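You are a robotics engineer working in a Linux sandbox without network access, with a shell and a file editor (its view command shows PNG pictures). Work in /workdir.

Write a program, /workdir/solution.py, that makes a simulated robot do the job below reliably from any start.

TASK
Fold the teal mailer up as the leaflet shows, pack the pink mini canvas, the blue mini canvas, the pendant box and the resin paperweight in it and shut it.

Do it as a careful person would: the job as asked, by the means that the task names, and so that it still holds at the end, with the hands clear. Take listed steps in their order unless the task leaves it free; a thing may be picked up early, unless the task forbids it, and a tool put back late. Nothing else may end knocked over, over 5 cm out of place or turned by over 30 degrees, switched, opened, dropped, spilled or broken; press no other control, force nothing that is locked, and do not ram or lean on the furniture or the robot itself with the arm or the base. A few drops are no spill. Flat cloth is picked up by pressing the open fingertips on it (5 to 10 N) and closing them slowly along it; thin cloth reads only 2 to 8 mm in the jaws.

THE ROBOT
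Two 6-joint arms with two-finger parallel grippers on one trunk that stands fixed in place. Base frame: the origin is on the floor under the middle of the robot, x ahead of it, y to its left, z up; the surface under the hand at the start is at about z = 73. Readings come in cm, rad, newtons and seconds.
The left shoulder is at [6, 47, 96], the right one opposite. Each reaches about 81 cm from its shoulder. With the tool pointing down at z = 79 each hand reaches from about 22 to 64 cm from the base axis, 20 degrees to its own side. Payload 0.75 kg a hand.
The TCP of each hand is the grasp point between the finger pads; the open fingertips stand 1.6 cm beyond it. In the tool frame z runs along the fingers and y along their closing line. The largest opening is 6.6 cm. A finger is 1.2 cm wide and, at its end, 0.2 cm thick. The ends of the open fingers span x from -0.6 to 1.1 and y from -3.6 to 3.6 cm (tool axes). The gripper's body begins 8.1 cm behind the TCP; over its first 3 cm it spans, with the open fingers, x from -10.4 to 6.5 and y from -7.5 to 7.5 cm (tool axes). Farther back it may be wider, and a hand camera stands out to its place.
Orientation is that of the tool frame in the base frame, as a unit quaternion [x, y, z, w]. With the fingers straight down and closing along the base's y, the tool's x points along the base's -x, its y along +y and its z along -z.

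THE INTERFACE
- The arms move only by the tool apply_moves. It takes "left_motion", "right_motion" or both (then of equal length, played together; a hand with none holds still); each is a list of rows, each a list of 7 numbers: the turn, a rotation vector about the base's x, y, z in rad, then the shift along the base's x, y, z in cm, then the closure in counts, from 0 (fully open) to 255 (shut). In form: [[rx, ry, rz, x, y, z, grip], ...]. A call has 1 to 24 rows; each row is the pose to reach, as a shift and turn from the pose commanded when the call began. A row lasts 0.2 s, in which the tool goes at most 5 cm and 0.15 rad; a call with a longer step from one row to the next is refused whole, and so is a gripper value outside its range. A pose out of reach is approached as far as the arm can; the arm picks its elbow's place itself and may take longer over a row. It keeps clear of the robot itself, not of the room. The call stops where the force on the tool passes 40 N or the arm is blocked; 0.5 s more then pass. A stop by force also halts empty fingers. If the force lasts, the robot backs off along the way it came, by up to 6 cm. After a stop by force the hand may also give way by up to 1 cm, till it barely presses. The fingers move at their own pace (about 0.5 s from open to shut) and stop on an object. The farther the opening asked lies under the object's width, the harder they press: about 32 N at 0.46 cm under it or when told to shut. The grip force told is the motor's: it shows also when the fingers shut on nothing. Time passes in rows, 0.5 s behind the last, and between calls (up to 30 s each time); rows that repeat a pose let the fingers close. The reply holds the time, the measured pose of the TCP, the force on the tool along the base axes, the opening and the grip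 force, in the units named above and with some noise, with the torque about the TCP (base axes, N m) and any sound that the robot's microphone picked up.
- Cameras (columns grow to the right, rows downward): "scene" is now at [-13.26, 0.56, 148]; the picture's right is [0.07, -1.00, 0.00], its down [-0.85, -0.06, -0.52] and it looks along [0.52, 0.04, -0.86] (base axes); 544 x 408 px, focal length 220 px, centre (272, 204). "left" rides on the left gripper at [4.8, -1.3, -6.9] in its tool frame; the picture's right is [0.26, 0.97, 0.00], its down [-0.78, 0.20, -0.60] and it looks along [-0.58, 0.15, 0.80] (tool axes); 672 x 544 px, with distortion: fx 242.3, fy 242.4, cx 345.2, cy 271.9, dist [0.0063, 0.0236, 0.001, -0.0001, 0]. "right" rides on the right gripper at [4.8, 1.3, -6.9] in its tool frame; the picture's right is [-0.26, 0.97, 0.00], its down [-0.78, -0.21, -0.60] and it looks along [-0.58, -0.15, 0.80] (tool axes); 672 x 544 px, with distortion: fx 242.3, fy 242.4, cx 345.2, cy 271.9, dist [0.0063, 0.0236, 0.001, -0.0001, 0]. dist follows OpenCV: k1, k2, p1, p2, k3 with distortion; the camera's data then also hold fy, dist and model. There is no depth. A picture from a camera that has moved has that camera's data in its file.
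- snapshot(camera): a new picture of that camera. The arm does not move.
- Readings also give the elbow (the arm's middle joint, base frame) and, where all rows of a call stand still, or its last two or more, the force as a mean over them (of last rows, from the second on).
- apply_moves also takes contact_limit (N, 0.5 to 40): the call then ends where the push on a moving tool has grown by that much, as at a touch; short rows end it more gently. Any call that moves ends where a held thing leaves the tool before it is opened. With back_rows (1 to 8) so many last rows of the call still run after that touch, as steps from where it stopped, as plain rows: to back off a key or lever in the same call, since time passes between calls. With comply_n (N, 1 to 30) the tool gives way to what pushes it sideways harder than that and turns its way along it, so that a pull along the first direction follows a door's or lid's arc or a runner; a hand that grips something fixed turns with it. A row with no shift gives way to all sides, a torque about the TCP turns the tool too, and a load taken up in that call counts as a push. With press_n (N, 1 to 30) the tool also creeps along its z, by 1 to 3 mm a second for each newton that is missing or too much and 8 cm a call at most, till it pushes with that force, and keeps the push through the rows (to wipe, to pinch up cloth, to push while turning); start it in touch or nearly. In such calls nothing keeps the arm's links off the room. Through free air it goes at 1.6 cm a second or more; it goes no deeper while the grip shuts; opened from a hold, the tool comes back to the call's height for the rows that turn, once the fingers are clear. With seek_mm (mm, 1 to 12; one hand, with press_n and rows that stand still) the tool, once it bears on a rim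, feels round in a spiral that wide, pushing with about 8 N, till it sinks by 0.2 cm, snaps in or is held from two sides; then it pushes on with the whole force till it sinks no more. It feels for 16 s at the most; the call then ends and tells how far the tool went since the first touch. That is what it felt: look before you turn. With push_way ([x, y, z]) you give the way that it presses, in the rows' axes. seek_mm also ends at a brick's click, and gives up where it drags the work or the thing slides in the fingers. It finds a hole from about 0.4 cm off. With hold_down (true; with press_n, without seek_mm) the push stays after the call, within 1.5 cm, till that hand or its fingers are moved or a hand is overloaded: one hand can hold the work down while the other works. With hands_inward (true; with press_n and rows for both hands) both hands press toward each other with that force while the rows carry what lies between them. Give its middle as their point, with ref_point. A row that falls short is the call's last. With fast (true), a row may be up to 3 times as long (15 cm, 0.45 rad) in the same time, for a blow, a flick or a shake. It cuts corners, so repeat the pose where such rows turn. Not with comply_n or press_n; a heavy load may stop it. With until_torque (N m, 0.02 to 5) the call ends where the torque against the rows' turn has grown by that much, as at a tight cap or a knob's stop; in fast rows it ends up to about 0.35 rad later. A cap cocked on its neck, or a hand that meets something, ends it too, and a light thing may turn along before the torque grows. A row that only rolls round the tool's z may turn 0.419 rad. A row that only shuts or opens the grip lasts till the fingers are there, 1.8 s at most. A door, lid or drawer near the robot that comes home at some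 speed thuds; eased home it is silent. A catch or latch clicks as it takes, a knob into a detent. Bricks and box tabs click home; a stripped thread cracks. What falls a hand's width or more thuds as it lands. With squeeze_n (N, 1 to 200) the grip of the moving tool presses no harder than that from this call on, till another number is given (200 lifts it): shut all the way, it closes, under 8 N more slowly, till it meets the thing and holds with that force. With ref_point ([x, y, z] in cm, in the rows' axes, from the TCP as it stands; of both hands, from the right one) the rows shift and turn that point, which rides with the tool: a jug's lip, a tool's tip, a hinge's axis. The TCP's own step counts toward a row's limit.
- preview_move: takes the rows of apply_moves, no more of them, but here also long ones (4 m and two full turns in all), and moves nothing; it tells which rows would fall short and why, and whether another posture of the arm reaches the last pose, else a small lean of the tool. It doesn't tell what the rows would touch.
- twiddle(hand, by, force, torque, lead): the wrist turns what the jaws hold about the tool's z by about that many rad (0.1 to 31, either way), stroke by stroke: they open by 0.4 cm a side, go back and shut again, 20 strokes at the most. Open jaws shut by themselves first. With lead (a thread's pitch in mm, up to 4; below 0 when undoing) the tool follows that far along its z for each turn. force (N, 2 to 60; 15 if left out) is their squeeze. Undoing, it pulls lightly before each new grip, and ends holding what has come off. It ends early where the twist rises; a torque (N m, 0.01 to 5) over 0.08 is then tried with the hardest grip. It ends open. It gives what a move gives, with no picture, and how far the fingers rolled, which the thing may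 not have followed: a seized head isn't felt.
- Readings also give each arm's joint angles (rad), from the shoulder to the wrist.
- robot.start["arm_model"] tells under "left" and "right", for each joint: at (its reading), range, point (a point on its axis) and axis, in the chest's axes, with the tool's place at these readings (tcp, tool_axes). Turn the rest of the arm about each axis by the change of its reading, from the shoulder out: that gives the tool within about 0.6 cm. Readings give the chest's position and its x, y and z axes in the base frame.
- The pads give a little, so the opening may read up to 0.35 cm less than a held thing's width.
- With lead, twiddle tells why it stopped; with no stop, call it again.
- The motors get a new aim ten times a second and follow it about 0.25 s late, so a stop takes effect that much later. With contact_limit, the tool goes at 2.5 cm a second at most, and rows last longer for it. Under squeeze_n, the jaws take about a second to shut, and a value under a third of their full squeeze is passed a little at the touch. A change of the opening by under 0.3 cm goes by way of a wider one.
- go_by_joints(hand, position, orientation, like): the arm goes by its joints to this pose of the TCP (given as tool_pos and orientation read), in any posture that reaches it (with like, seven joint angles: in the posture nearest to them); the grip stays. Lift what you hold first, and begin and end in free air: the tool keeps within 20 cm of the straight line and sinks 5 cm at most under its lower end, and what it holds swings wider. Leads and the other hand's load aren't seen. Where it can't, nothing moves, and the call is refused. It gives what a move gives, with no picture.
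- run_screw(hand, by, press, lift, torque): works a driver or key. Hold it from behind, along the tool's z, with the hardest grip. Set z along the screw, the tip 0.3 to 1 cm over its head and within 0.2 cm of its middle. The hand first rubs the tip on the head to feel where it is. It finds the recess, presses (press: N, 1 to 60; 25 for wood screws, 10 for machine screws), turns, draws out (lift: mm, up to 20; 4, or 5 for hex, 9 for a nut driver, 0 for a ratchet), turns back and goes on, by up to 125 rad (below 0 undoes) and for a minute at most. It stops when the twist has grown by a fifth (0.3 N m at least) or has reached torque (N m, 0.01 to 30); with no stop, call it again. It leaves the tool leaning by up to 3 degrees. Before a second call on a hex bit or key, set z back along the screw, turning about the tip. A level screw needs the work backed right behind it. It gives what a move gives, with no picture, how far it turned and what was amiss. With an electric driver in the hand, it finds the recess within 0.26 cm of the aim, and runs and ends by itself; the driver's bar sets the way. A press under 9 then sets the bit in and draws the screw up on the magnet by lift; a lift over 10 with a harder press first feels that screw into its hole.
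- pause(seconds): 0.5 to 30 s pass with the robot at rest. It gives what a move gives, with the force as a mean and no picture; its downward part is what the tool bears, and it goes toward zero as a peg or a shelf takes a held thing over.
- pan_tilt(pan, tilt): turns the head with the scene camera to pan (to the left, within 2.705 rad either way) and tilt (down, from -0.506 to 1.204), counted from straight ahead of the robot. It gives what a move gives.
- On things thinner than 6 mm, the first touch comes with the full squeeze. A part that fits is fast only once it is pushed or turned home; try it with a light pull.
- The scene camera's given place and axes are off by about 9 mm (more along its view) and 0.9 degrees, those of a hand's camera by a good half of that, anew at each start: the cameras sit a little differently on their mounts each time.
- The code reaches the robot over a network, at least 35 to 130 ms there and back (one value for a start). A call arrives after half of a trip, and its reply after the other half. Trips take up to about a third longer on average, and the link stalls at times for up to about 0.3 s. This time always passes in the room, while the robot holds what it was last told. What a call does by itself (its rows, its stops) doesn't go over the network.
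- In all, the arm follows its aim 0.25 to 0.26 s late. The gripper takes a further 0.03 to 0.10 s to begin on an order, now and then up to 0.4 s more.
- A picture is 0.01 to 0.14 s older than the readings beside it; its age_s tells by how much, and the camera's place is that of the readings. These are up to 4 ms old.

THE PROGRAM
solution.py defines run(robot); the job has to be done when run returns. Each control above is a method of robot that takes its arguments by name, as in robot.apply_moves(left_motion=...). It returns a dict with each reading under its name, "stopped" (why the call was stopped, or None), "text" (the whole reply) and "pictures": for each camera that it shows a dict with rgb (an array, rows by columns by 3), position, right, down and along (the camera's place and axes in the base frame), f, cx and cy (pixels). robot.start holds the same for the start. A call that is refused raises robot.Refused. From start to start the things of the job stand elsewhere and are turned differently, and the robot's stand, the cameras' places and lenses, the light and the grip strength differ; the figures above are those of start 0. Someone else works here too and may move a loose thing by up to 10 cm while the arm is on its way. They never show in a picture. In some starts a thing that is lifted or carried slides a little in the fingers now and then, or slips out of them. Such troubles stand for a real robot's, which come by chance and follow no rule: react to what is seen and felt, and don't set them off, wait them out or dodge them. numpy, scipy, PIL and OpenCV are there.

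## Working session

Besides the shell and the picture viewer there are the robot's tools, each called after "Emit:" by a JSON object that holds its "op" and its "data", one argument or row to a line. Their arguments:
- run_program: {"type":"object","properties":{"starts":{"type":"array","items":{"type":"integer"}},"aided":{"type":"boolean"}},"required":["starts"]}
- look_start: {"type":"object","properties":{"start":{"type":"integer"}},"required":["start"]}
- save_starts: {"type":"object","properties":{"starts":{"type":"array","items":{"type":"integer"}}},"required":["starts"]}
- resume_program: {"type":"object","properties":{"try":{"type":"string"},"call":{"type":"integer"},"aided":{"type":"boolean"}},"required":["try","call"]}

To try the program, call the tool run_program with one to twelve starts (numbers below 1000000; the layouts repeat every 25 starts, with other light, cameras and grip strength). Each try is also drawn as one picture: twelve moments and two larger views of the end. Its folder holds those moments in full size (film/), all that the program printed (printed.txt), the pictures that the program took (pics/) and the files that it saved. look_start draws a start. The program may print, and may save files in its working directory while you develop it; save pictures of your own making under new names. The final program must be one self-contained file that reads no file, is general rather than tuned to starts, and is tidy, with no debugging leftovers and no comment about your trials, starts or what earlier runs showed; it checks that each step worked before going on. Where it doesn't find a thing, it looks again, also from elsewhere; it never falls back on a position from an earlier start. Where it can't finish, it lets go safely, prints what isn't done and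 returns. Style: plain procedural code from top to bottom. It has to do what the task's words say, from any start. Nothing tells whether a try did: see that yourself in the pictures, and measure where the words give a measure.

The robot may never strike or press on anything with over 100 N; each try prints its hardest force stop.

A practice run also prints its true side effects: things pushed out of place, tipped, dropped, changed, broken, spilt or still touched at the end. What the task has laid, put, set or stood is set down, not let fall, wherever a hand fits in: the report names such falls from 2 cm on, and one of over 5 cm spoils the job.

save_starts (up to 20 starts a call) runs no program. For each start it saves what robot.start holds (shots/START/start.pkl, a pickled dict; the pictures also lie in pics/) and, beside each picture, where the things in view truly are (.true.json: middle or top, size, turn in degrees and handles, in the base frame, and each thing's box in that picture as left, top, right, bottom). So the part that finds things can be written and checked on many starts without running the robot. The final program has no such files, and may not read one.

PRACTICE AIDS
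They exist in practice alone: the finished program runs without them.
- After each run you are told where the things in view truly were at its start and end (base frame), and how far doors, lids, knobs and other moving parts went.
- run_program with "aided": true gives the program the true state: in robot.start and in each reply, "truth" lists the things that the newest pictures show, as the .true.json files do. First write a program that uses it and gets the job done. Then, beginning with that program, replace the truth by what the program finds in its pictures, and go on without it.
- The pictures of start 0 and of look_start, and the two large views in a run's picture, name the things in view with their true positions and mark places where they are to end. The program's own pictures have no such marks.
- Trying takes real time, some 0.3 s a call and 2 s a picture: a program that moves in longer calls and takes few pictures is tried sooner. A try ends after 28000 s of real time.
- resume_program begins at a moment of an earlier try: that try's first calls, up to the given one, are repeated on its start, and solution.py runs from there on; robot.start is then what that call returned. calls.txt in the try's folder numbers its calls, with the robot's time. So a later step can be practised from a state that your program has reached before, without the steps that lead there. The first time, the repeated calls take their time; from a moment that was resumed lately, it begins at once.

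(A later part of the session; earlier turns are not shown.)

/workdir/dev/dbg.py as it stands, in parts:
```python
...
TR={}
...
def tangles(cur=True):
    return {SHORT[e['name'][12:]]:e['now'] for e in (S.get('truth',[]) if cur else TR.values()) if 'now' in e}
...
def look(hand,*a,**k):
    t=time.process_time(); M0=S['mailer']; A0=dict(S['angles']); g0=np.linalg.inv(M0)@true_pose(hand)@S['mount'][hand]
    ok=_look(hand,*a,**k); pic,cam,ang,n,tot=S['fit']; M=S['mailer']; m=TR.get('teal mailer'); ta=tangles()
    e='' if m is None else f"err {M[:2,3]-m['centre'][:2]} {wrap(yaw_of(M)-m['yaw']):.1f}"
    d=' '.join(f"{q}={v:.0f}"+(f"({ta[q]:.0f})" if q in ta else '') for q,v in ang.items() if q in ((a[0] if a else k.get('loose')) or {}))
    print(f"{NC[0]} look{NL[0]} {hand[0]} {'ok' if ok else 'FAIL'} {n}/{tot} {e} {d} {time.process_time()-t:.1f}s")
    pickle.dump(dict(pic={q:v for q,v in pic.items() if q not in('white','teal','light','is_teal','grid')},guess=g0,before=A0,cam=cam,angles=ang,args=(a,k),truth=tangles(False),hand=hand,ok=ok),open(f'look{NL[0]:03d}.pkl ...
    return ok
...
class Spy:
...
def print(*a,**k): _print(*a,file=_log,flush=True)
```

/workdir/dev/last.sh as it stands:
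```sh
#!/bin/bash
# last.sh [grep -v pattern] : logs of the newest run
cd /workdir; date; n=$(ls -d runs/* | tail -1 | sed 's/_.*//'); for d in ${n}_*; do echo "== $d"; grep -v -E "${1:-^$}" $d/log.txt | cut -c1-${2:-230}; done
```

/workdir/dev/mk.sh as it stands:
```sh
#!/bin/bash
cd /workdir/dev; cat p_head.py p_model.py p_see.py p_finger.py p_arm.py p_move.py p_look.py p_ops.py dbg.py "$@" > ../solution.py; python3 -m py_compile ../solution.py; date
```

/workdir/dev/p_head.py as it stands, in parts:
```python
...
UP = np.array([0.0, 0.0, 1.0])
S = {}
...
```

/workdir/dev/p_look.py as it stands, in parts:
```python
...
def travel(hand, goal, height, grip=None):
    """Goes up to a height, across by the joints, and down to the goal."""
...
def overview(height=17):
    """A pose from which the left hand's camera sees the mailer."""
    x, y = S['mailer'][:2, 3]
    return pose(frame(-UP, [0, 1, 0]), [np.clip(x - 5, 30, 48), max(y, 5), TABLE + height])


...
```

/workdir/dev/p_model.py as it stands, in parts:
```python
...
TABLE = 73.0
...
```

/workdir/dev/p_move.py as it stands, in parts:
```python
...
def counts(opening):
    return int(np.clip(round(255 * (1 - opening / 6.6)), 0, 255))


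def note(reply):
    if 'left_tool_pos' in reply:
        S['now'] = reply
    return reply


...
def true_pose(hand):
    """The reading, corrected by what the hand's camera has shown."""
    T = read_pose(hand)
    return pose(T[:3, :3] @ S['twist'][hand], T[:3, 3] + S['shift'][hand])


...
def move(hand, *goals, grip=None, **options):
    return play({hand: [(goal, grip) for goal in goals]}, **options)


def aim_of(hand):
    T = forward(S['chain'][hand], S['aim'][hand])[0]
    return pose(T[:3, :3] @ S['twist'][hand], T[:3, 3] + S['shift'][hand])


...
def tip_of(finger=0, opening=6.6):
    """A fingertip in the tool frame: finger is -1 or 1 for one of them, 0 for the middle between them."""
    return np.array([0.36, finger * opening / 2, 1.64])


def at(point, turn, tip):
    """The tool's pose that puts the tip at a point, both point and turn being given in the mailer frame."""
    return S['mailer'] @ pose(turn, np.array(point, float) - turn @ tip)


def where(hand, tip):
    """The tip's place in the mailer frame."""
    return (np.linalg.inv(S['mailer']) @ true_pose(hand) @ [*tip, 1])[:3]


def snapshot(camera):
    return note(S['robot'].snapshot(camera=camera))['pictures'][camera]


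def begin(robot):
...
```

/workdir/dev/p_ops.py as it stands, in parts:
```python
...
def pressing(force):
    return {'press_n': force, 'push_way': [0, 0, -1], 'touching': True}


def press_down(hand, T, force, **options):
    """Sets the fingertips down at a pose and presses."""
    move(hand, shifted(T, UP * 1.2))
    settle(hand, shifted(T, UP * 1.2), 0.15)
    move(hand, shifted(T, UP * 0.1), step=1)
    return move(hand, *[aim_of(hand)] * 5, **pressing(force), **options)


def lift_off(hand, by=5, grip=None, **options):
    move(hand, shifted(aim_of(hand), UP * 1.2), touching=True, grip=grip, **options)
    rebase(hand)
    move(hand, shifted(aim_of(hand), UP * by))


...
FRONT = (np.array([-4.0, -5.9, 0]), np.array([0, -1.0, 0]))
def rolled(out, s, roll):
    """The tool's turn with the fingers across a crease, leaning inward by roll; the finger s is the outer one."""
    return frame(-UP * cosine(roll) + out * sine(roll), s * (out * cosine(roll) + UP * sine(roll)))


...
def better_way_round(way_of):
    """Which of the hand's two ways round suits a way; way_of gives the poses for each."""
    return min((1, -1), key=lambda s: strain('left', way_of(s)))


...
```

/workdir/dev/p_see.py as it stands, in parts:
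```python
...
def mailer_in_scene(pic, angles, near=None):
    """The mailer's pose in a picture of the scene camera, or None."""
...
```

Emit:
{"op": "run_program", "data": {
  "starts": [12,14,3],
  "aided": true
}}

```text
start 12: the program ran to its end; ended at 117 s after 71 calls; force stops 0; side effects: none; picture: runs/021_start12/film.png
truly, at the start (base frame, cm): teal mailer middle [50.0, 30.6, 73.1], turned 2.0 degrees; pink mini canvas middle [47.3, -5.0, 74.9], turned -96.0 degrees; teal mailer inside top [50.0, 31.0, 73.3], turned 2.0 degrees; blue mini canvas middle [46.3, -13.1, 74.9], turned -103.0 degrees; pendant box middle [58.1, -6.9, 75.0], turned -106.0 degrees; resin paperweight middle [57.2, -15.0, 75.0], turned -100.0 degrees; teal mailer left outer wall middle [37.2, 30.3, 73.1], turned to -0.0 degrees (shut 90.0, open 0.0); teal mailer left wall top middle [34.0, 30.2, 73.1], turned to 0.0 degrees (shut 90.0, open 0.0); teal mailer left front ear middle [38.1, 21.6, 73.1], turned to -0.0 degrees (shut 90.0, open 0.0); teal mailer left inner wall middle [30.8, 30.1, 73.1], turned to 0.0 degrees (shut 90.0, open 0.0); teal mailer left back ear middle [37.6, 39.0, 73.1], turned to 0.0 degrees (shut 90.0, open 0.0); teal mailer front wall middle [50.2, 21.9, 73.1], turned to 0.0 degrees (shut 90.0, open 0.0); teal mailer back wall middle [49.7, 39.4, 73.1], turned to -0.0 degrees (shut 90.0, open 0.0); teal mailer left lid wing middle [38.7, 47.9, 73.1], turned to 0.0 degrees (shut 90.0, open 0.0); teal mailer lid middle [49.5, 48.1, 73.1], turned to -0.0 degrees (shut 90.0, open 0.0); teal mailer right outer wall middle [62.7, 31.0, 73.1], turned to -0.0 degrees (shut 90.0, open 0.0)
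truly, at the end (base frame, cm): teal mailer middle [51.9, 27.8, 73.2], turned 2.0 degrees; pink mini canvas middle [47.3, -5.0, 74.9], turned -96.0 degrees; teal mailer inside top [51.9, 28.2, 73.3], turned 2.0 degrees; blue mini canvas middle [46.3, -13.1, 74.9], turned -103.0 degrees; pendant box middle [58.1, -6.9, 75.0], turned -106.0 degrees; resin paperweight middle [57.2, -15.0, 75.0], turned -100.0 degrees; teal mailer front wall middle [52.2, 19.0, 73.2], turned to 1.2 degrees (shut 90.0, open 0.0); teal mailer right front ear middle [64.3, 19.6, 73.3], turned to 1.1 degrees (shut 90.0, open 0.0); teal mailer right outer wall middle [64.6, 28.3, 73.2], turned to 0.0 degrees (shut 90.0, open 0.0); teal mailer right wall top middle [67.9, 28.4, 73.2], turned to -0.0 degrees (shut 90.0, open 0.0); teal mailer back wall middle [51.5, 36.6, 73.2], turned to 0.0 degrees (shut 90.0, open 0.0); teal mailer right inner wall middle [71.0, 28.6, 73.2], turned to 0.0 degrees (shut 90.0, open 0.0); teal mailer left front ear middle [40.1, 18.7, 73.2], turned to 0.3 degrees (shut 90.0, open 0.0); teal mailer right back ear middle [63.7, 36.9, 73.2], turned to 0.2 degrees (shut 90.0, open 0.0); teal mailer left outer wall middle [39.2, 27.3, 73.2], turned to 0.1 degrees (shut 90.0, open 0.0); teal mailer left wall top middle [35.9, 27.2, 73.2], turned to -0.0 degrees (shut 90.0, open 0.0)
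truly, parts that move: teal mailer left outer wall turns from 90 (shut) to 0 (open) degrees: -0 at the start, -0 to 0.3 on the way, 0.1 at the end; teal mailer left wall top turns from 90 (shut) to 0 (open) degrees: 0 at the start, -0.1 to 0 on the way, -0 at the end; teal mailer left front ear turns from 90 (shut) to 0 (open) degrees: -0 at the start, -0 to 0.3 on the way, 0.3 at the end; teal mailer left inner wall turns from 90 (shut) to 0 (open) degrees: 0 at the start, 0 to 0 on the way, 0 at the end; teal mailer left back ear turns from 90 (shut) to 0 (open) degrees: 0 at the start, 0 to 0.3 on the way, 0.3 at the end; teal mailer front wall turns from 90 (shut) to 0 (open) degrees: 0 at the start, -0.6 to 1.2 on the way, 1.2 at the end; teal mailer back wall turns from 90 (shut) to 0 (open) degrees: -0 at the start, -0.1 to 0.1 on the way, 0 at the end; teal mailer left lid wing turns from 90 (shut) to 0 (open) degrees: 0 at the start, 0 to 0 on the way, 0 at the end

start 14: the program ran to its end; ended at 99 s after 60 calls; force stops 0; side effects: none; picture: runs/021_start14/film.png
truly, at the start (base frame, cm): teal mailer middle [38.6, 31.0, 73.1], turned -27.0 degrees; pink mini canvas middle [28.1, -7.0, 74.9], turned -15.0 degrees; teal mailer inside top [38.8, 31.3, 73.3], turned -27.0 degrees; blue mini canvas middle [36.0, -9.1, 74.9], turned -22.0 degrees; pendant box middle [31.6, 3.4, 75.0], turned -25.0 degrees; resin paperweight middle [39.5, 1.3, 75.0], turned -19.0 degrees; order board middle [33.8, -2.6, 73.5], turned -19.0 degrees; teal mailer left outer wall middle [27.3, 36.8, 73.1], turned to -0.0 degrees (shut 90.0, open 0.0); teal mailer back wall middle [42.6, 38.8, 73.1], turned to -0.0 degrees (shut 90.0, open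 0.0); teal mailer front wall middle [34.6, 23.2, 73.1], turned to 0.0 degrees (shut 90.0, open 0.0); teal mailer left wall top middle [24.4, 38.3, 73.1], turned to -0.0 degrees (shut 90.0, open 0.0); teal mailer left back ear middle [31.8, 44.2, 73.1], turned to 0.0 degrees (shut 90.0, open 0.0); teal mailer left front ear middle [23.9, 28.8, 73.1], turned to -0.0 degrees (shut 90.0, open 0.0); teal mailer left inner wall middle [21.6, 39.7, 73.1], turned to 0.0 degrees (shut 90.0, open 0.0); teal mailer right outer wall middle [50.0, 25.2, 73.1], turned to -0.0 degrees (shut 90.0, open 0.0); teal mailer lid middle [46.6, 46.5, 73.1], turned to -0.0 degrees (shut 90.0, open 0.0)
truly, at the end (base frame, cm): teal mailer middle [40.9, 27.7, 73.2], turned -24.0 degrees; pink mini canvas middle [28.1, -7.0, 74.9], turned -15.0 degrees; teal mailer inside top [41.0, 28.0, 73.3], turned -24.0 degrees; blue mini canvas middle [36.0, -9.1, 74.9], turned -22.0 degrees; pendant box middle [31.6, 3.4, 75.0], turned -25.0 degrees; resin paperweight middle [39.5, 1.3, 75.0], turned -19.0 degrees; teal mailer front wall middle [37.3, 19.7, 73.2], turned to 0.1 degrees (shut 90.0, open 0.0); teal mailer right front ear middle [48.3, 14.8, 73.2], turned to 0.1 degrees (shut 90.0, open 0.0); teal mailer right outer wall middle [52.5, 22.4, 73.2], turned to 0.4 degrees (shut 90.0, open 0.0); teal mailer right wall top middle [55.4, 21.1, 73.2], turned to -0.1 degrees (shut 90.0, open 0.0); teal mailer right inner wall middle [58.3, 19.8, 73.2], turned to -0.0 degrees (shut 90.0, open 0.0); teal mailer back wall middle [44.5, 35.7, 73.2], turned to -0.0 degrees (shut 90.0, open 0.0); teal mailer right back ear middle [55.5, 30.6, 73.2], turned to 0.0 degrees (shut 90.0, open 0.0);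 teal mailer left front ear middle [26.3, 24.8, 73.2], turned to 0.2 degrees (shut 90.0, open 0.0); teal mailer left outer wall middle [29.3, 33.0, 73.2], turned to 0.1 degrees (shut 90.0, open 0.0); teal mailer left wall top middle [26.3, 34.3, 73.2], turned to -0.1 degrees (shut 90.0, open 0.0)
truly, parts that move: teal mailer left outer wall turns from 90 (shut) to 0 (open) degrees: -0 at the start, -0 to 0.2 on the way, 0.1 at the end; teal mailer back wall turns from 90 (shut) to 0 (open) degrees: -0 at the start, -0 to -0 on the way, -0 at the end; teal mailer front wall turns from 90 (shut) to 0 (open) degrees: 0 at the start, 0 to 14.6 on the way, 0.1 at the end; teal mailer left wall top turns from 90 (shut) to 0 (open) degrees: -0 at the start, -0.1 to -0 on the way, -0.1 at the end; teal mailer left back ear turns from 90 (shut) to 0 (open) degrees: 0 at the start, 0 to 0.3 on the way, 0.3 at the end; teal mailer left front ear turns from 90 (shut) to 0 (open) degrees: -0 at the start, -0 to 0.3 on the way, 0.2 at the end; teal mailer left inner wall turns from 90 (shut) to 0 (open) degrees: 0 at the start, 0 to 0 on the way, 0 at the end; teal mailer right outer wall turns from 90 (shut) to 0 (open) degrees: -0 at the start, -0 to 0.6 on the way, 0.4 at the end

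start 3: the program ran to its end; ended at 101 s after 68 calls; force stops 0; side effects: none; picture: runs/021_start3/film.png
truly, at the start (base frame, cm): teal mailer middle [48.0, 30.6, 73.1], turned -29.0 degrees; pink mini canvas middle [45.8, -11.8, 74.9], turned -33.0 degrees; teal mailer inside top [48.2, 30.9, 73.3], turned -29.0 degrees; blue mini canvas middle [52.6, -16.4, 74.9], turned -40.0 degrees; pendant box middle [52.4, -3.1, 75.0], turned -43.0 degrees; resin paperweight middle [59.2, -7.7, 75.0], turned -37.0 degrees; order board middle [52.6, -9.5, 73.5], turned -37.0 degrees; teal mailer left front ear middle [33.2, 28.8, 73.1], turned to -0.0 degrees (shut 90.0, open 0.0); teal mailer front wall middle [43.7, 22.9, 73.1], turned to 0.0 degrees (shut 90.0, open 0.0); teal mailer left outer wall middle [36.8, 36.7, 73.1], turned to -0.0 degrees (shut 90.0, open 0.0); teal mailer left wall top middle [34.0, 38.3, 73.1], turned to -0.0 degrees (shut 90.0, open 0.0); teal mailer left inner wall middle [31.2, 39.8, 73.1], turned to 0.0 degrees (shut 90.0, open 0.0); teal mailer right front ear middle [54.4, 17.1, 73.1], turned to -0.0 degrees (shut 90.0, open 0.0); teal mailer left back ear middle [41.5, 44.0, 73.1], turned to 0.0 degrees (shut 90.0, open 0.0); teal mailer back wall middle [52.2, 38.3, 73.1], turned to -0.0 degrees (shut 90.0, open 0.0); teal mailer right outer wall middle [59.1, 24.4, 73.1], turned to -0.0 degrees (shut 90.0, open 0.0)
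truly, at the end (base frame, cm): teal mailer middle [47.5, 29.1, 73.2], turned -29.0 degrees; pink mini canvas middle [45.8, -11.8, 74.9], turned -33.0 degrees; teal mailer inside top [47.7, 29.5, 73.3], turned -29.0 degrees; blue mini canvas middle [52.6, -16.4, 74.9], turned -40.0 degrees; pendant box middle [52.4, -3.1, 75.0], turned -43.0 degrees; resin paperweight middle [59.2, -7.7, 75.0], turned -37.0 degrees; teal mailer front wall middle [43.3, 21.5, 73.2], turned to 0.6 degrees (shut 90.0, open 0.0); teal mailer right front ear middle [53.9, 15.7, 73.2], turned to 0.0 degrees (shut 90.0, open 0.0); teal mailer right outer wall middle [58.7, 23.0, 73.2], turned to 0.0 degrees (shut 90.0, open 0.0); teal mailer right wall top middle [61.5, 21.4, 73.2], turned to 0.0 degrees (shut 90.0, open 0.0); teal mailer right inner wall middle [64.3, 19.9, 73.2], turned to -0.0 degrees (shut 90.0, open 0.0); teal mailer back wall middle [51.8, 36.9, 73.2], turned to -0.0 degrees (shut 90.0, open 0.0); teal mailer right back ear middle [62.3, 30.9, 73.2], turned to 0.1 degrees (shut 90.0, open 0.0); teal mailer left front ear middle [32.7, 27.4, 73.2], turned to 0.3 degrees (shut 90.0, open 0.0); teal mailer left outer wall middle [36.4, 35.3, 73.2], turned to 0.2 degrees (shut 90.0, open 0.0); teal mailer left wall top middle [33.5, 36.9, 73.2], turned to -0.0 degrees (shut 90.0, open 0.0)
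truly, parts that move: teal mailer left front ear turns from 90 (shut) to 0 (open) degrees: -0 at the start, -0 to 0.3 on the way, 0.3 at the end; teal mailer front wall turns from 90 (shut) to 0 (open) degrees: 0 at the start, 0 to 16.2 on the way, 0.6 at the end; teal mailer left outer wall turns from 90 (shut) to 0 (open) degrees: -0 at the start, -0 to 0.2 on the way, 0.2 at the end; teal mailer left wall top turns from 90 (shut) to 0 (open) degrees: -0 at the start, -0 to -0 on the way, -0 at the end; teal mailer left inner wall turns from 90 (shut) to 0 (open) degrees: 0 at the start, 0 to 0 on the way, 0 at the end; teal mailer right front ear turns from 90 (shut) to 0 (open) degrees: -0 at the start, -0 to -0 on the way, 0 at the end; teal mailer left back ear turns from 90 (shut) to 0 (open) degrees: 0 at the start, 0 to 0.2 on the way, 0.2 at the end; teal mailer back wall turns from 90 (shut) to 0 (open) degrees: -0 at the start, -0 to -0 on the way, -0 at the end
```

```bash
cd /workdir; dev/last.sh ' look' 300
```

```text
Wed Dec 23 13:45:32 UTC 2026
== runs/021_start12
## x5 p15 q10 b-2 m1: --  w 6.4  A[-5.3  0.2] B[-11.9   0. ] [w5.02 a0 F17 A[-5.7  0.3]] d[ 0.1 -0.1]
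## x5 p15 q10 b-2 m0: --  w 6.2  A[-5.6  0.2] B[-12.2   0. ] [w5.08 a1 F17 A[-6.2  0.3]] d[ 0.4 -0.5]
## x5 p15 q6 b-2 m0: --  w 6.4  A[-5.3  0.2] B[-11.9  -0.1] [w5.05 a1 F16 A[-5.9  0.3]] d[ 0.2 -0.3]
## x5 p15 q10 b-1 m0: --  w 5.0  A[-5.7  0.2] B[-12.3   0.2] [w5.02 a0 F19 A[-6.3  0.3]] d[ 0.2 -0.4]
## x0 p15 q10 b-2 m0: --  w 5.7  A[-5.  0.] B[-11.6  -0.1] [w4.03 a0 F14 A[-6.1  0.2]] d[ 0.3 -0.5]
## x5 p15 q8 b-2 m0: --  w 6.2  A[-5.5  0.2] B[-12.1  -0. ] [w5.02 a1 F18 A[-6.   0.3]][w4.95 a1 F15 A[-5.9  0.4]][w4.92 a1 F13 A[-5.9  0.4]][w4.92 a1 F9 A[-6.   0.4]] d[ 0.7 -1. ]
== runs/021_start14
## x5 p15 q10 b-2 m1: --  w 6.2  A[-5.4  0.2] B[-12.   -0.1] [w5.08 a0 F14 A[-6.   0.1]] d[ 0.4 -0.7]
## x5 p15 q10 b-2 m0: OK  w 5.5  A[-5.5  0.2] B[-12.  -0.] [w5.51 a13 F18 A[-6.3  0.2]] d[ 0.4 -0.4]
## x5 p15 q6 b-2 m0: --  w 6.4  A[-5.2  0.2] B[-11.8  -0. ] [w5.08 a0 F10 A[-5.8  0.2]] d[ 0.2 -0.4]
## x5 p15 q10 b-1 m0: --  w 6.2  A[-5.4  0.2] B[-12.    0.1] [w4.98 a0 F6 A[-6.1  0.1]] d[ 0.5 -0.7]
## x0 p15 q10 b-2 m0: --  w 6.1  A[-4.6  0.1] B[-11.2  -0.1] [w4.88 a0 F12 A[-5.2  0.1]] d[ 0.3 -0.3]
## x5 p15 q8 b-2 m0: --  w 6.3  A[-5.3  0.1] B[-11.9  -0.1] [w6.20 a15 F16 A[-5.6  0. ]][w5.02 a0 F5 A[-6.1  0. ]][w5.02 a0 F5 A[-6.  -0.1]][w5.05 a0 F5 A[-6.1 -0.2]] d[ 0.5 -0.8]
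== runs/021_start3
## x5 p15 q10 b-2 m1: OK  w 6.3  A[-5.2  0.2] B[-11.8   0. ] [w6.21 a14 F22 A[-5.2  0.5]] d[-0.1  0. ]
## x5 p15 q10 b-2 m0: OK  w 6.3  A[-5.2  0.2] B[-11.8  -0. ] [w6.21 a14 F17 A[-5.2  0.5]] d[0. 0.]
## x5 p15 q6 b-2 m0: --  w 6.3  A[-5.3  0.2] B[-11.9  -0. ] [w5.96 a0 F16 A[-5.4  0.6]] d[-0.1 -0.2]
## x5 p15 q10 b-1 m0: --  w 6.2  A[-5.5  0.3] B[-12.    0.2] [w4.97 a0 F17 A[-5.7  0.6]] d[ 0.2 -0.4]
## x0 p15 q10 b-2 m0: OK  w 6.0  A[-4.6  0.2] B[-11.2  -0. ] [w5.91 a16 F18 A[-4.7  0.5]] d[ 0.3 -0.3]
## x5 p15 q8 b-2 m0: --  w 6.3  A[-5.3  0.3] B[-11.8   0.1] [w6.28 a15 F19 A[-5.2  0.6]][w5.01 a1 F12 A[-5.3  0.9]][w4.97 a1 F16 A[-5.4  1. ]][w4.90 a1 F16 A[-5.5  1.2]] d[-0.8 -0.6]
```

```bash
cd /workdir/dev; cat > f7.py <<'E'
def trial(x,depth,press,sq,bias,gap_,seq,limit=5.0,pics=False):
    h='left'; crease,out=np.array([x,-5.9,0.]),FRONT[1]; spot=crease-out*(6.6-depth-gap_)
    s=better_way_round(lambda s:[at(spot+UP*4,rolled(out,s,r),tip_of(-s)) for r in (0,45,-45)])
    travel(h,at(spot+UP*2.0,rolled(out,s,bias),tip_of(-s)),TABLE+4,grip=0)
    look(h,wide=2); S['n']=S.get('n',0)+1
    M0=TR['teal mailer']['centre']
    press_down(h,at(spot+UP*0.2,rolled(out,s,bias),tip_of(-s)),press,led=False)
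    ok=move(h,aim_of(h),aim_of(h),grip=counts(limit),squeeze_n=sq,led=False,**pressing(press))
    w1=S['now']['left_grip_width']; tip=tip_of(-s,w1); pivot=(np.linalg.inv(S['mailer'])@aim_of(h)@[*tip,1])[:3]
    def st(tag):
        w=S['now']['left_grip_width']; T=np.linalg.inv(S['mailer'])@true_pose(h)
        print(f"   {tag} t{S['now']['t']:.1f} roll{np.degrees(np.arcsin(s*T[2,1])):.1f} w{w:.2f} g{S['now']['left_grip_force']:.1f} a{tangles().get('front',-99):.1f} F{S['now']['left_ft_force'][2]:.0f} tilt{TR['teal mailer']['tilt']:.1f}")
    print(f"## x{x} p{press} q{sq} b{bias}"); st('sq')
    for i,r in enumerate(seq):
        if r is None: note(S['robot'].pause(seconds=1.5))
        else: move(h,at(pivot,rolled(out,s,r),tip),turn=0.08,led=False,touching=True)
        st(r)
        if pics: Image.fromarray(snapshot('left')['rgb']).save(f'k{S["n"]}_{i}.png')
        if tangles().get('front',-99)<1 and i>1: break
    lift_off(h,1.0,grip=0,squeeze_n=200)
    M1=TR['teal mailer']['centre']; S['mailer'][:2,3]+=np.array(M1[:2])-M0[:2]
from PIL import Image
def run(robot):
    begin(Spy(robot)); note(robot.start); S['mailer']=mailer_in_scene(robot.start['pictures']['scene'],{})
    travel('left',overview(),95); look('left',wide=3)
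    trial(5,5.72,17,10,-2.6,.3,[2,4,None,None,6,8,10,12],pics=True)
    trial(5,5.72,17,16,-2.6,.3,[4,None,None,8,12])
    trial(5,5.72,17,200,-2.6,.3,[4,None,None,8,12],limit=5.75)
E
./mk.sh f7.py
```

```text
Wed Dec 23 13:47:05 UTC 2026
```

Emit:
{"op": "run_program", "data": {
  "starts": [12,14],
  "aided": true
}}

```text
start 12: the program ran to its end; ended at 64 s after 49 calls; force stops 1, the hardest at 40 N; side effects: none; picture: runs/022_start12/film.png
truly, at the start (base frame, cm): teal mailer middle [50.0, 30.6, 73.1], turned 2.0 degrees; pink mini canvas middle [47.3, -5.0, 74.9], turned -96.0 degrees; teal mailer inside top [50.0, 31.0, 73.3], turned 2.0 degrees; blue mini canvas middle [46.3, -13.1, 74.9], turned -103.0 degrees; pendant box middle [58.1, -6.9, 75.0], turned -106.0 degrees; resin paperweight middle [57.2, -15.0, 75.0], turned -100.0 degrees; teal mailer left outer wall middle [37.2, 30.3, 73.1], turned to -0.0 degrees (shut 90.0, open 0.0); teal mailer left wall top middle [34.0, 30.2, 73.1], turned to 0.0 degrees (shut 90.0, open 0.0); teal mailer left front ear middle [38.1, 21.6, 73.1], turned to -0.0 degrees (shut 90.0, open 0.0); teal mailer left inner wall middle [30.8, 30.1, 73.1], turned to 0.0 degrees (shut 90.0, open 0.0); teal mailer left back ear middle [37.6, 39.0, 73.1], turned to 0.0 degrees (shut 90.0, open 0.0); teal mailer front wall middle [50.2, 21.9, 73.1], turned to 0.0 degrees (shut 90.0, open 0.0); teal mailer back wall middle [49.7, 39.4, 73.1], turned to -0.0 degrees (shut 90.0, open 0.0); teal mailer left lid wing middle [38.7, 47.9, 73.1], turned to 0.0 degrees (shut 90.0, open 0.0); teal mailer lid middle [49.5, 48.1, 73.1], turned to -0.0 degrees (shut 90.0, open 0.0); teal mailer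 right outer wall middle [62.7, 31.0, 73.1], turned to -0.0 degrees (shut 90.0, open 0.0)
truly, at the end (base frame, cm): teal mailer middle [50.5, 30.4, 73.2], turned 2.0 degrees; pink mini canvas middle [47.3, -5.0, 74.9], turned -96.0 degrees; teal mailer inside top [50.5, 30.8, 73.3], turned 2.0 degrees; blue mini canvas middle [46.3, -13.1, 74.9], turned -103.0 degrees; pendant box middle [58.1, -6.9, 75.0], turned -106.0 degrees; resin paperweight middle [57.2, -15.0, 75.0], turned -100.0 degrees; teal mailer front wall middle [50.8, 21.6, 73.3], turned to 2.0 degrees (shut 90.0, open 0.0); teal mailer right front ear middle [62.9, 22.1, 73.2], turned to 0.0 degrees (shut 90.0, open 0.0); teal mailer right outer wall middle [63.3, 30.7, 73.2], turned to 0.3 degrees (shut 90.0, open 0.0); teal mailer right wall top middle [66.5, 30.8, 73.2], turned to -0.0 degrees (shut 90.0, open 0.0); teal mailer right inner wall middle [69.7, 30.9, 73.2], turned to -0.0 degrees (shut 90.0, open 0.0); teal mailer left front ear middle [38.7, 21.4, 73.2], turned to -0.0 degrees (shut 90.0, open 0.0); teal mailer back wall middle [50.3, 39.2, 73.2], turned to -0.0 degrees (shut 90.0, open 0.0); teal mailer right back ear middle [62.4, 39.4, 73.2], turned to 0.0 degrees (shut 90.0, open 0.0); teal mailer left outer wall middle [37.8, 30.0, 73.2], turned to 0.2 degrees (shut 90.0, open 0.0); teal mailer left wall top middle [34.5, 30.0, 73.2], turned to -0.1 degrees (shut 90.0, open 0.0)
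truly, parts that move: teal mailer left outer wall turns from 90 (shut) to 0 (open) degrees: -0 at the start, -0 to 0.4 on the way, 0.2 at the end; teal mailer left wall top turns from 90 (shut) to 0 (open) degrees: 0 at the start, -0.1 to 0 on the way, -0.1 at the end; teal mailer left front ear turns from 90 (shut) to 0 (open) degrees: -0 at the start, -0 to -0 on the way, -0 at the end; teal mailer left inner wall turns from 90 (shut) to 0 (open) degrees: 0 at the start, 0 to 0 on the way, 0 at the end; teal mailer left back ear turns from 90 (shut) to 0 (open) degrees: 0 at the start, 0 to 0 on the way, 0 at the end; teal mailer front wall turns from 90 (shut) to 0 (open) degrees: 0 at the start, 0 to 12 on the way, 2 at the end; teal mailer back wall turns from 90 (shut) to 0 (open) degrees: -0 at the start, -0.1 to -0 on the way, -0 at the end; teal mailer left lid wing turns from 90 (shut) to 0 (open) degrees: 0 at the start, 0 to 0 on the way, 0 at the end

start 14: the program ran to its end; ended at 66 s after 52 calls; force stops 0; side effects: none; picture: runs/022_start14/film.png
truly, at the start (base frame, cm): teal mailer middle [38.6, 31.0, 73.1], turned -27.0 degrees; pink mini canvas middle [28.1, -7.0, 74.9], turned -15.0 degrees; teal mailer inside top [38.8, 31.3, 73.3], turned -27.0 degrees; blue mini canvas middle [36.0, -9.1, 74.9], turned -22.0 degrees; pendant box middle [31.6, 3.4, 75.0], turned -25.0 degrees; resin paperweight middle [39.5, 1.3, 75.0], turned -19.0 degrees; order board middle [33.8, -2.6, 73.5], turned -19.0 degrees; teal mailer left outer wall middle [27.3, 36.8, 73.1], turned to -0.0 degrees (shut 90.0, open 0.0); teal mailer back wall middle [42.6, 38.8, 73.1], turned to -0.0 degrees (shut 90.0, open 0.0); teal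 mailer front wall middle [34.6, 23.2, 73.1], turned to 0.0 degrees (shut 90.0, open 0.0); teal mailer left wall top middle [24.4, 38.3, 73.1], turned to -0.0 degrees (shut 90.0, open 0.0); teal mailer left back ear middle [31.8, 44.2, 73.1], turned to 0.0 degrees (shut 90.0, open 0.0); teal mailer left front ear middle [23.9, 28.8, 73.1], turned to -0.0 degrees (shut 90.0, open 0.0); teal mailer left inner wall middle [21.6, 39.7, 73.1], turned to 0.0 degrees (shut 90.0, open 0.0); teal mailer right outer wall middle [50.0, 25.2, 73.1], turned to -0.0 degrees (shut 90.0, open 0.0); teal mailer lid middle [46.6, 46.5, 73.1], turned to -0.0 degrees (shut 90.0, open 0.0)
truly, at the end (base frame, cm): teal mailer middle [39.9, 29.9, 73.2], turned -24.0 degrees; pink mini canvas middle [28.1, -7.0, 74.9], turned -15.0 degrees; teal mailer inside top [40.0, 30.3, 73.3], turned -24.0 degrees; blue mini canvas middle [36.0, -9.1, 74.9], turned -22.0 degrees; pendant box middle [31.6, 3.4, 75.0], turned -25.0 degrees; resin paperweight middle [39.5, 1.3, 75.0], turned -19.0 degrees; teal mailer front wall middle [36.3, 21.9, 73.2], turned to 0.2 degrees (shut 90.0, open 0.0); teal mailer right front ear middle [47.4, 17.1, 73.2], turned to 0.2 degrees (shut 90.0, open 0.0); teal mailer right outer wall middle [51.5, 24.7, 73.2], turned to 0.3 degrees (shut 90.0, open 0.0); teal mailer right wall top middle [54.5, 23.4, 73.2], turned to -0.0 degrees (shut 90.0, open 0.0); teal mailer right inner wall middle [57.4, 22.1, 73.2], turned to -0.0 degrees (shut 90.0, open 0.0); teal mailer left front ear middle [25.3, 26.9, 73.2], turned to 0.2 degrees (shut 90.0, open 0.0); teal mailer back wall middle [43.5, 38.0, 73.2], turned to -0.0 degrees (shut 90.0, open 0.0); teal mailer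 right back ear middle [54.5, 32.9, 73.2], turned to 0.0 degrees (shut 90.0, open 0.0); teal mailer left outer wall middle [28.2, 35.1, 73.2], turned to 0.3 degrees (shut 90.0, open 0.0); teal mailer left wall top middle [25.3, 36.4, 73.2], turned to -0.1 degrees (shut 90.0, open 0.0)
truly, parts that move: teal mailer left outer wall turns from 90 (shut) to 0 (open) degrees: -0 at the start, -0 to 0.4 on the way, 0.3 at the end; teal mailer back wall turns from 90 (shut) to 0 (open) degrees: -0 at the start, -0 to -0 on the way, -0 at the end; teal mailer front wall turns from 90 (shut) to 0 (open) degrees: 0 at the start, 0 to 14.9 on the way, 0.2 at the end; teal mailer left wall top turns from 90 (shut) to 0 (open) degrees: -0 at the start, -0.1 to -0 on the way, -0.1 at the end; teal mailer left back ear turns from 90 (shut) to 0 (open) degrees: 0 at the start, 0 to 0 on the way, 0 at the end; teal mailer left front ear turns from 90 (shut) to 0 (open) degrees: -0 at the start, -0 to 0.2 on the way, 0.2 at the end; teal mailer left inner wall turns from 90 (shut) to 0 (open) degrees: 0 at the start, 0 to 0 on the way, 0 at the end; teal mailer right outer wall turns from 90 (shut) to 0 (open) degrees: -0 at the start, -0 to 0.4 on the way, 0.3 at the end
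```

```bash
cd /workdir; dev/last.sh ' look' 300
```

```text
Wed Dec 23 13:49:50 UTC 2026
== runs/022_start12
## x5 p17 q10 b-2.6
   sq t16.2 roll-2.0 w6.07 g9.6 a0.4 F17 tilt0.0
   2 t17.2 roll1.6 w6.07 g8.7 a4.2 F21 tilt0.0
   4 t18.4 roll3.5 w6.07 g8.5 a6.2 F21 tilt0.0
   None t20.9 roll3.9 w6.07 g8.2 a6.6 F20 tilt0.0
   None t23.4 roll4.0 w6.07 g8.3 a6.7 F20 tilt0.0
   6 t24.6 roll5.6 w6.04 g8.2 a8.4 F19 tilt0.0
   8 t26.3 roll8.2 w5.05 g1.0 a0.3 F19 tilt0.0
## x5 p17 q16 b-2.6
   sq t39.5 roll-2.5 w6.20 g15.0 a0.5 F20 tilt0.0
   4 t40.6 roll3.9 w6.17 g14.5 a7.6 F22 tilt0.0
   None t42.7 roll4.1 w6.17 g13.8 a7.9 F20 tilt0.0
   None t44.8 roll4.3 w6.17 g13.1 a8.0 F20 tilt0.0
   8 t45.6 roll7.9 w6.14 g13.1 a12.0 F21 tilt0.0
   12 t47.0 roll12.7 w5.12 g0.1 a0.6 F20 tilt0.0
  STOP stopped in row 1 (left hand): the force on the tool passed its limit at 40 N (the readings are from after the 
## x5 p17 q200 b-2.6
   sq t55.7 roll-2.2 w6.04 g1.2 a1.1 F-1 tilt0.0
   4 t56.7 roll3.5 w5.84 g3.6 a6.9 F2 tilt0.0
   None t58.8 roll4.0 w5.84 g3.9 a7.3 F1 tilt0.0
   None t60.9 roll4.0 w5.84 g4.1 a7.3 F1 tilt0.0
   8 t61.8 roll7.5 w5.74 g0.3 a2.0 F3 tilt0.0
   12 t62.6 roll11.8 w5.74 g0.0 a2.0 F4 tilt0.0
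== runs/022_start14
## x5 p17 q10 b-2.6
   sq t15.8 roll-2.6 w6.07 g8.7 a0.0 F18 tilt0.0
   2 t17.2 roll1.8 w6.01 g9.2 a4.6 F18 tilt0.0
   4 t18.5 roll3.6 w5.97 g9.1 a6.5 F20 tilt0.0
   None t20.9 roll3.7 w5.97 g8.5 a6.6 F19 tilt0.0
   None t23.3 roll3.7 w5.97 g8.9 a6.6 F18 tilt0.0
   6 t24.4 roll5.9 w5.97 g8.1 a8.9 F16 tilt0.0
   8 t25.5 roll7.8 w5.94 g7.9 a10.9 F18 tilt0.0
   10 t27.1 roll10.2 w5.91 g9.3 a13.2 F16 tilt0.0
   12 t28.2 roll11.7 w5.91 g9.0 a14.9 F16 tilt0.0
## x5 p17 q16 b-2.6
   sq t42.0 roll-2.4 w5.51 g12.3 a0.3 F21 tilt0.0
   4 t43.0 roll3.8 w5.48 g10.4 a6.5 F21 tilt0.0
   None t45.1 roll3.9 w5.45 g11.2 a6.7 F21 tilt0.0
   None t47.1 roll4.0 w5.45 g10.7 a6.8 F19 tilt0.0
   8 t47.9 roll7.7 w5.45 g10.6 a10.5 F21 tilt0.0
   12 t48.7 roll11.6 w5.45 g10.6 a14.4 F18 tilt0.0
## x5 p17 q200 b-2.6
   sq t57.3 roll-2.1 w6.11 g7.4 a0.2 F18 tilt0.0
   4 t58.5 roll3.9 w6.07 g6.8 a6.7 F21 tilt0.0
   None t60.5 roll4.0 w6.07 g7.2 a6.9 F19 tilt0.0
   None t62.6 roll4.1 w6.07 g7.0 a6.9 F20 tilt0.0
   8 t63.4 roll7.8 w6.04 g5.9 a10.8 F19 tilt0.0
   12 t64.2 roll12.1 w5.78 g0.2 a0.1 F18 tilt0.0
```

```bash
cd /workdir/dev; cat > f6.py <<'E'
def trial(x,depth,press,sq,bias,pre,rate,top=12,limit=5.0):
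    h='left'; crease,out=np.array([x,-5.9,0.]),FRONT[1]; spot=crease-out*(6.6-depth-.25)
    s=better_way_round(lambda s:[at(spot+UP*4,rolled(out,s,r),tip_of(-s)) for r in (0,45,-45)])
    travel(h,at(spot+UP*2.0,rolled(out,s,bias),tip_of(-s)),TABLE+4,grip=0)
    look(h,wide=2)
    M0=TR['teal mailer']['centre']
    press_down(h,at(spot+UP*0.2,rolled(out,s,bias),tip_of(-s)),press,led=False)
    ok=move(h,aim_of(h),aim_of(h),grip=counts(limit),squeeze_n=sq,led=False,touching=True)
    w1=S['now']['left_grip_width']; tip=tip_of(-s,w1); pivot=(np.linalg.inv(S['mailer'])@aim_of(h)@[*tip,1])[:3]; mid=''
    way=[at(pivot-out*pre,rolled(out,s,bias),tip)]
    for r in [q for q in (12,28,44) if q<=top]:
        ok&=move(h,*way,at(pivot-out*(pre+rate*r),rolled(out,s,r),tip),turn=0.08,step=.6,led=False,touching=True); w=S['now']['left_grip_width']; way=[]
        mid+=f"[w{w:.2f} a{tangles().get('front',-99):.0f} F{S['now']['left_ft_force'][2]:.0f} A{where(h,tip_of(-s,w))[1:].round(1)}]"
    a=tangles().get('front',-99)
    lift_off(h,1.0,grip=0,squeeze_n=200)
    M1=TR['teal mailer']['centre']; S['mailer'][:2,3]+=np.array(M1[:2])-M0[:2]
    print(f"## x{x} p{press} q{sq} pre{pre} r{rate}: {'OK ' if a>5 else '-- '} w {w1:.1f} {'' if ok else 'STOP'} {mid} d{(np.array(M1[:2])-M0[:2]).round(1)}")
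def run(robot):
    begin(Spy(robot)); note(robot.start); S['mailer']=mailer_in_scene(robot.start['pictures']['scene'],{})
    travel('left',overview(),95); look('left',wide=3)
    trial(5,5.72,14,8,-2.3,1.0,.05)
    trial(5,5.72,10,6,-2.3,1.0,.05)
    trial(5,5.72,14,5,-2.3,1.5,.05)
    trial(5,5.72,14,8,-2.3,1.0,.06,top=44)
E
./mk.sh f6.py
```

```text
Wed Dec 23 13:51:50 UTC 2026
```

Emit:
{"op": "run_program", "data": {
  "starts": [12,14,3],
  "aided": true
}}

```text
start 12: the program ran to its end; ended at 87 s after 46 calls; force stops 0; side effects: none; picture: runs/023_start12/film.png
truly, at the start (base frame, cm): teal mailer middle [50.0, 30.6, 73.1], turned 2.0 degrees; pink mini canvas middle [47.3, -5.0, 74.9], turned -96.0 degrees; teal mailer inside top [50.0, 31.0, 73.3], turned 2.0 degrees; blue mini canvas middle [46.3, -13.1, 74.9], turned -103.0 degrees; pendant box middle [58.1, -6.9, 75.0], turned -106.0 degrees; resin paperweight middle [57.2, -15.0, 75.0], turned -100.0 degrees; teal mailer left outer wall middle [37.2, 30.3, 73.1], turned to -0.0 degrees (shut 90.0, open 0.0); teal mailer left wall top middle [34.0, 30.2, 73.1], turned to 0.0 degrees (shut 90.0, open 0.0); teal mailer left front ear middle [38.1, 21.6, 73.1], turned to -0.0 degrees (shut 90.0, open 0.0); teal mailer left inner wall middle [30.8, 30.1, 73.1], turned to 0.0 degrees (shut 90.0, open 0.0); teal mailer left back ear middle [37.6, 39.0, 73.1], turned to 0.0 degrees (shut 90.0, open 0.0); teal mailer front wall middle [50.2, 21.9, 73.1], turned to 0.0 degrees (shut 90.0, open 0.0); teal mailer back wall middle [49.7, 39.4, 73.1], turned to -0.0 degrees (shut 90.0, open 0.0); teal mailer left lid wing middle [38.7, 47.9, 73.1], turned to 0.0 degrees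 (shut 90.0, open 0.0); teal mailer lid middle [49.5, 48.1, 73.1], turned to -0.0 degrees (shut 90.0, open 0.0); teal mailer right outer wall middle [62.7, 31.0, 73.1], turned to -0.0 degrees (shut 90.0, open 0.0)
truly, at the end (base frame, cm): teal mailer middle [50.2, 34.1, 73.1], turned 2.0 degrees; pink mini canvas middle [47.3, -5.0, 74.9], turned -96.0 degrees; teal mailer inside top [50.2, 34.5, 73.3], turned 2.0 degrees; blue mini canvas middle [46.3, -13.1, 74.9], turned -103.0 degrees; pendant box middle [58.1, -6.9, 75.0], turned -106.0 degrees; resin paperweight middle [57.2, -15.0, 75.0], turned -100.0 degrees; teal mailer front wall middle [50.6, 25.3, 73.2], turned to 0.5 degrees (shut 90.0, open 0.0); teal mailer right front ear middle [62.7, 25.9, 73.2], turned to 0.1 degrees (shut 90.0, open 0.0); teal mailer right outer wall middle [63.0, 34.6, 73.2], turned to 0.1 degrees (shut 90.0, open 0.0); teal mailer right wall top middle [66.2, 34.7, 73.2], turned to -0.0 degrees (shut 90.0, open 0.0); teal mailer back wall middle [49.9, 42.9, 73.2], turned to 0.0 degrees (shut 90.0, open 0.0); teal mailer right inner wall middle [69.4, 34.8, 73.2], turned to -0.0 degrees (shut 90.0, open 0.0); teal mailer right back ear middle [62.0, 43.2, 73.2], turned to 0.2 degrees (shut 90.0, open 0.0); teal mailer left front ear middle [38.5, 24.9, 73.2], turned to 0.0 degrees (shut 90.0, open 0.0); teal mailer left outer wall middle [37.5, 33.6, 73.2], turned to 0.2 degrees (shut 90.0, open 0.0); teal mailer left wall top middle [34.3, 33.4, 73.2], turned to -0.0 degrees (shut 90.0, open 0.0)
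truly, parts that move: teal mailer left outer wall turns from 90 (shut) to 0 (open) degrees: -0 at the start, -0 to 0.4 on the way, 0.2 at the end; teal mailer left wall top turns from 90 (shut) to 0 (open) degrees: 0 at the start, 0 to 0 on the way, -0 at the end; teal mailer left front ear turns from 90 (shut) to 0 (open) degrees: -0 at the start, -0 to -0 on the way, 0 at the end; teal mailer left inner wall turns from 90 (shut) to 0 (open) degrees: 0 at the start, 0 to 0 on the way, 0 at the end; teal mailer left back ear turns from 90 (shut) to 0 (open) degrees: 0 at the start, 0 to 0.2 on the way, 0.2 at the end; teal mailer front wall turns from 90 (shut) to 0 (open) degrees: 0 at the start, -0.2 to 16.2 on the way, 0.5 at the end; teal mailer back wall turns from 90 (shut) to 0 (open) degrees: -0 at the start, -0 to -0 on the way, 0 at the end; teal mailer left lid wing turns from 90 (shut) to 0 (open) degrees: 0 at the start, 0 to 0 on the way, 0 at the end

start 14: the program ran to its end; ended at 72 s after 44 calls; force stops 0; side effects: none; picture: runs/023_start14/film.png
truly, at the start (base frame, cm): teal mailer middle [38.6, 31.0, 73.1], turned -27.0 degrees; pink mini canvas middle [28.1, -7.0, 74.9], turned -15.0 degrees; teal mailer inside top [38.8, 31.3, 73.3], turned -27.0 degrees; blue mini canvas middle [36.0, -9.1, 74.9], turned -22.0 degrees; pendant box middle [31.6, 3.4, 75.0], turned -25.0 degrees; resin paperweight middle [39.5, 1.3, 75.0], turned -19.0 degrees; order board middle [33.8, -2.6, 73.5], turned -19.0 degrees; teal mailer left outer wall middle [27.3, 36.8, 73.1], turned to -0.0 degrees (shut 90.0, open 0.0); teal mailer back wall middle [42.6, 38.8, 73.1], turned to -0.0 degrees (shut 90.0, open 0.0); teal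 mailer front wall middle [34.6, 23.2, 73.1], turned to 0.0 degrees (shut 90.0, open 0.0); teal mailer left wall top middle [24.4, 38.3, 73.1], turned to -0.0 degrees (shut 90.0, open 0.0); teal mailer left back ear middle [31.8, 44.2, 73.1], turned to 0.0 degrees (shut 90.0, open 0.0); teal mailer left front ear middle [23.9, 28.8, 73.1], turned to -0.0 degrees (shut 90.0, open 0.0); teal mailer left inner wall middle [21.6, 39.7, 73.1], turned to 0.0 degrees (shut 90.0, open 0.0); teal mailer right outer wall middle [50.0, 25.2, 73.1], turned to -0.0 degrees (shut 90.0, open 0.0); teal mailer lid middle [46.6, 46.5, 73.1], turned to -0.0 degrees (shut 90.0, open 0.0)
truly, at the end (base frame, cm): teal mailer middle [42.6, 34.6, 73.2], turned -23.0 degrees; pink mini canvas middle [28.1, -7.0, 74.9], turned -15.0 degrees; teal mailer inside top [42.7, 35.0, 73.3], turned -23.0 degrees; blue mini canvas middle [36.0, -9.1, 74.9], turned -22.0 degrees; pendant box middle [31.6, 3.4, 75.0], turned -25.0 degrees; resin paperweight middle [39.5, 1.3, 75.0], turned -19.0 degrees; teal mailer front wall middle [39.2, 26.5, 73.2], turned to 0.4 degrees (shut 90.0, open 0.0); teal mailer right front ear middle [50.4, 21.9, 73.2], turned to 0.1 degrees (shut 90.0, open 0.0); teal mailer right outer wall middle [54.3, 29.7, 73.2], turned to 0.2 degrees (shut 90.0, open 0.0); teal mailer right wall top middle [57.3, 28.4, 73.2], turned to -0.0 degrees (shut 90.0, open 0.0); teal mailer right inner wall middle [60.3, 27.2, 73.2], turned to -0.0 degrees (shut 90.0, open 0.0); teal mailer back wall middle [46.0, 42.7, 73.2], turned to 0.0 degrees (shut 90.0, open 0.0); teal mailer right back ear middle [57.1, 37.9, 73.2], turned to 0.3 degrees (shut 90.0, open 0.0); teal mailer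 left front ear middle [28.1, 31.2, 73.2], turned to 0.3 degrees (shut 90.0, open 0.0); teal mailer left outer wall middle [30.8, 39.5, 73.2], turned to -0.0 degrees (shut 90.0, open 0.0); teal mailer left wall top middle [27.8, 40.7, 73.2], turned to 0.0 degrees (shut 90.0, open 0.0)
truly, parts that move: teal mailer left outer wall turns from 90 (shut) to 0 (open) degrees: -0 at the start, -0 to 0.2 on the way, -0 at the end; teal mailer back wall turns from 90 (shut) to 0 (open) degrees: -0 at the start, -0 to -0 on the way, 0 at the end; teal mailer front wall turns from 90 (shut) to 0 (open) degrees: 0 at the start, 0 to 0.4 on the way, 0.4 at the end; teal mailer left wall top turns from 90 (shut) to 0 (open) degrees: -0 at the start, -0 to -0 on the way, 0 at the end; teal mailer left back ear turns from 90 (shut) to 0 (open) degrees: 0 at the start, 0 to 0 on the way, 0 at the end; teal mailer left front ear turns from 90 (shut) to 0 (open) degrees: -0 at the start, -0 to 0.3 on the way, 0.3 at the end; teal mailer left inner wall turns from 90 (shut) to 0 (open) degrees: 0 at the start, 0 to 0 on the way, 0 at the end; teal mailer right outer wall turns from 90 (shut) to 0 (open) degrees: -0 at the start, -0 to 0.6 on the way, 0.2 at the end

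start 3: the program ran to its end; ended at 74 s after 47 calls; force stops 0; side effects: none; picture: runs/023_start3/film.png
truly, at the start (base frame, cm): teal mailer middle [48.0, 30.6, 73.1], turned -29.0 degrees; pink mini canvas middle [45.8, -11.8, 74.9], turned -33.0 degrees; teal mailer inside top [48.2, 30.9, 73.3], turned -29.0 degrees; blue mini canvas middle [52.6, -16.4, 74.9], turned -40.0 degrees; pendant box middle [52.4, -3.1, 75.0], turned -43.0 degrees; resin paperweight middle [59.2, -7.7, 75.0], turned -37.0 degrees; order board middle [52.6, -9.5, 73.5], turned -37.0 degrees; teal mailer left front ear middle [33.2, 28.8, 73.1], turned to -0.0 degrees (shut 90.0, open 0.0); teal mailer front wall middle [43.7, 22.9, 73.1], turned to 0.0 degrees (shut 90.0, open 0.0); teal mailer left outer wall middle [36.8, 36.7, 73.1], turned to -0.0 degrees (shut 90.0, open 0.0); teal mailer left wall top middle [34.0, 38.3, 73.1], turned to -0.0 degrees (shut 90.0, open 0.0); teal mailer left inner wall middle [31.2, 39.8, 73.1], turned to 0.0 degrees (shut 90.0, open 0.0); teal mailer right front ear middle [54.4, 17.1, 73.1], turned to -0.0 degrees (shut 90.0, open 0.0); teal mailer left back ear middle [41.5, 44.0, 73.1], turned to 0.0 degrees (shut 90.0, open 0.0); teal mailer back wall middle [52.2, 38.3, 73.1], turned to -0.0 degrees (shut 90.0, open 0.0); teal mailer right outer wall middle [59.1, 24.4, 73.1], turned to -0.0 degrees (shut 90.0, open 0.0)
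truly, at the end (base frame, cm): teal mailer middle [49.1, 34.0, 73.2], turned -29.0 degrees; pink mini canvas middle [45.8, -11.8, 74.9], turned -33.0 degrees; teal mailer inside top [49.3, 34.4, 73.3], turned -29.0 degrees; blue mini canvas middle [52.6, -16.4, 74.9], turned -40.0 degrees; pendant box middle [52.4, -3.1, 75.0], turned -43.0 degrees; resin paperweight middle [59.2, -7.7, 75.0], turned -37.0 degrees; teal mailer front wall middle [44.9, 26.3, 73.2], turned to 0.4 degrees (shut 90.0, open 0.0); teal mailer right front ear middle [55.6, 20.6, 73.2], turned to 0.2 degrees (shut 90.0, open 0.0); teal mailer right outer wall middle [60.3, 27.9, 73.2], turned to 0.5 degrees (shut 90.0, open 0.0); teal mailer right wall top middle [63.1, 26.4, 73.2], turned to -0.0 degrees (shut 90.0, open 0.0); teal mailer back wall middle [53.3, 41.8, 73.2], turned to -0.0 degrees (shut 90.0, open 0.0); teal mailer right inner wall middle [65.9, 24.9, 73.2], turned to -0.0 degrees (shut 90.0, open 0.0); teal mailer right back ear middle [63.9, 35.9, 73.2], turned to 0.3 degrees (shut 90.0, open 0.0); teal mailer left front ear middle [34.3, 32.2, 73.2], turned to 0.4 degrees (shut 90.0, open 0.0); teal mailer left outer wall middle [37.9, 40.1, 73.2], turned to 0.0 degrees (shut 90.0, open 0.0); teal mailer left wall top middle [35.1, 41.7, 73.2], turned to -0.0 degrees (shut 90.0, open 0.0)
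truly, parts that move: teal mailer left front ear turns from 90 (shut) to 0 (open) degrees: -0 at the start, -0 to 0.5 on the way, 0.4 at the end; teal mailer front wall turns from 90 (shut) to 0 (open) degrees: 0 at the start, 0 to 0.4 on the way, 0.4 at the end; teal mailer left outer wall turns from 90 (shut) to 0 (open) degrees: -0 at the start, -0 to 0.2 on the way, 0 at the end; teal mailer left wall top turns from 90 (shut) to 0 (open) degrees: -0 at the start, -0 to -0 on the way, -0 at the end; teal mailer left inner wall turns from 90 (shut) to 0 (open) degrees: 0 at the start, 0 to 0 on the way, 0 at the end; teal mailer right front ear turns from 90 (shut) to 0 (open) degrees: -0 at the start, -0 to 0.2 on the way, 0.2 at the end; teal mailer left back ear turns from 90 (shut) to 0 (open) degrees: 0 at the start, 0 to 0 on the way, 0 at the end; teal mailer back wall turns from 90 (shut) to 0 (open) degrees: -0 at the start, -0 to -0 on the way, -0 at the end
```

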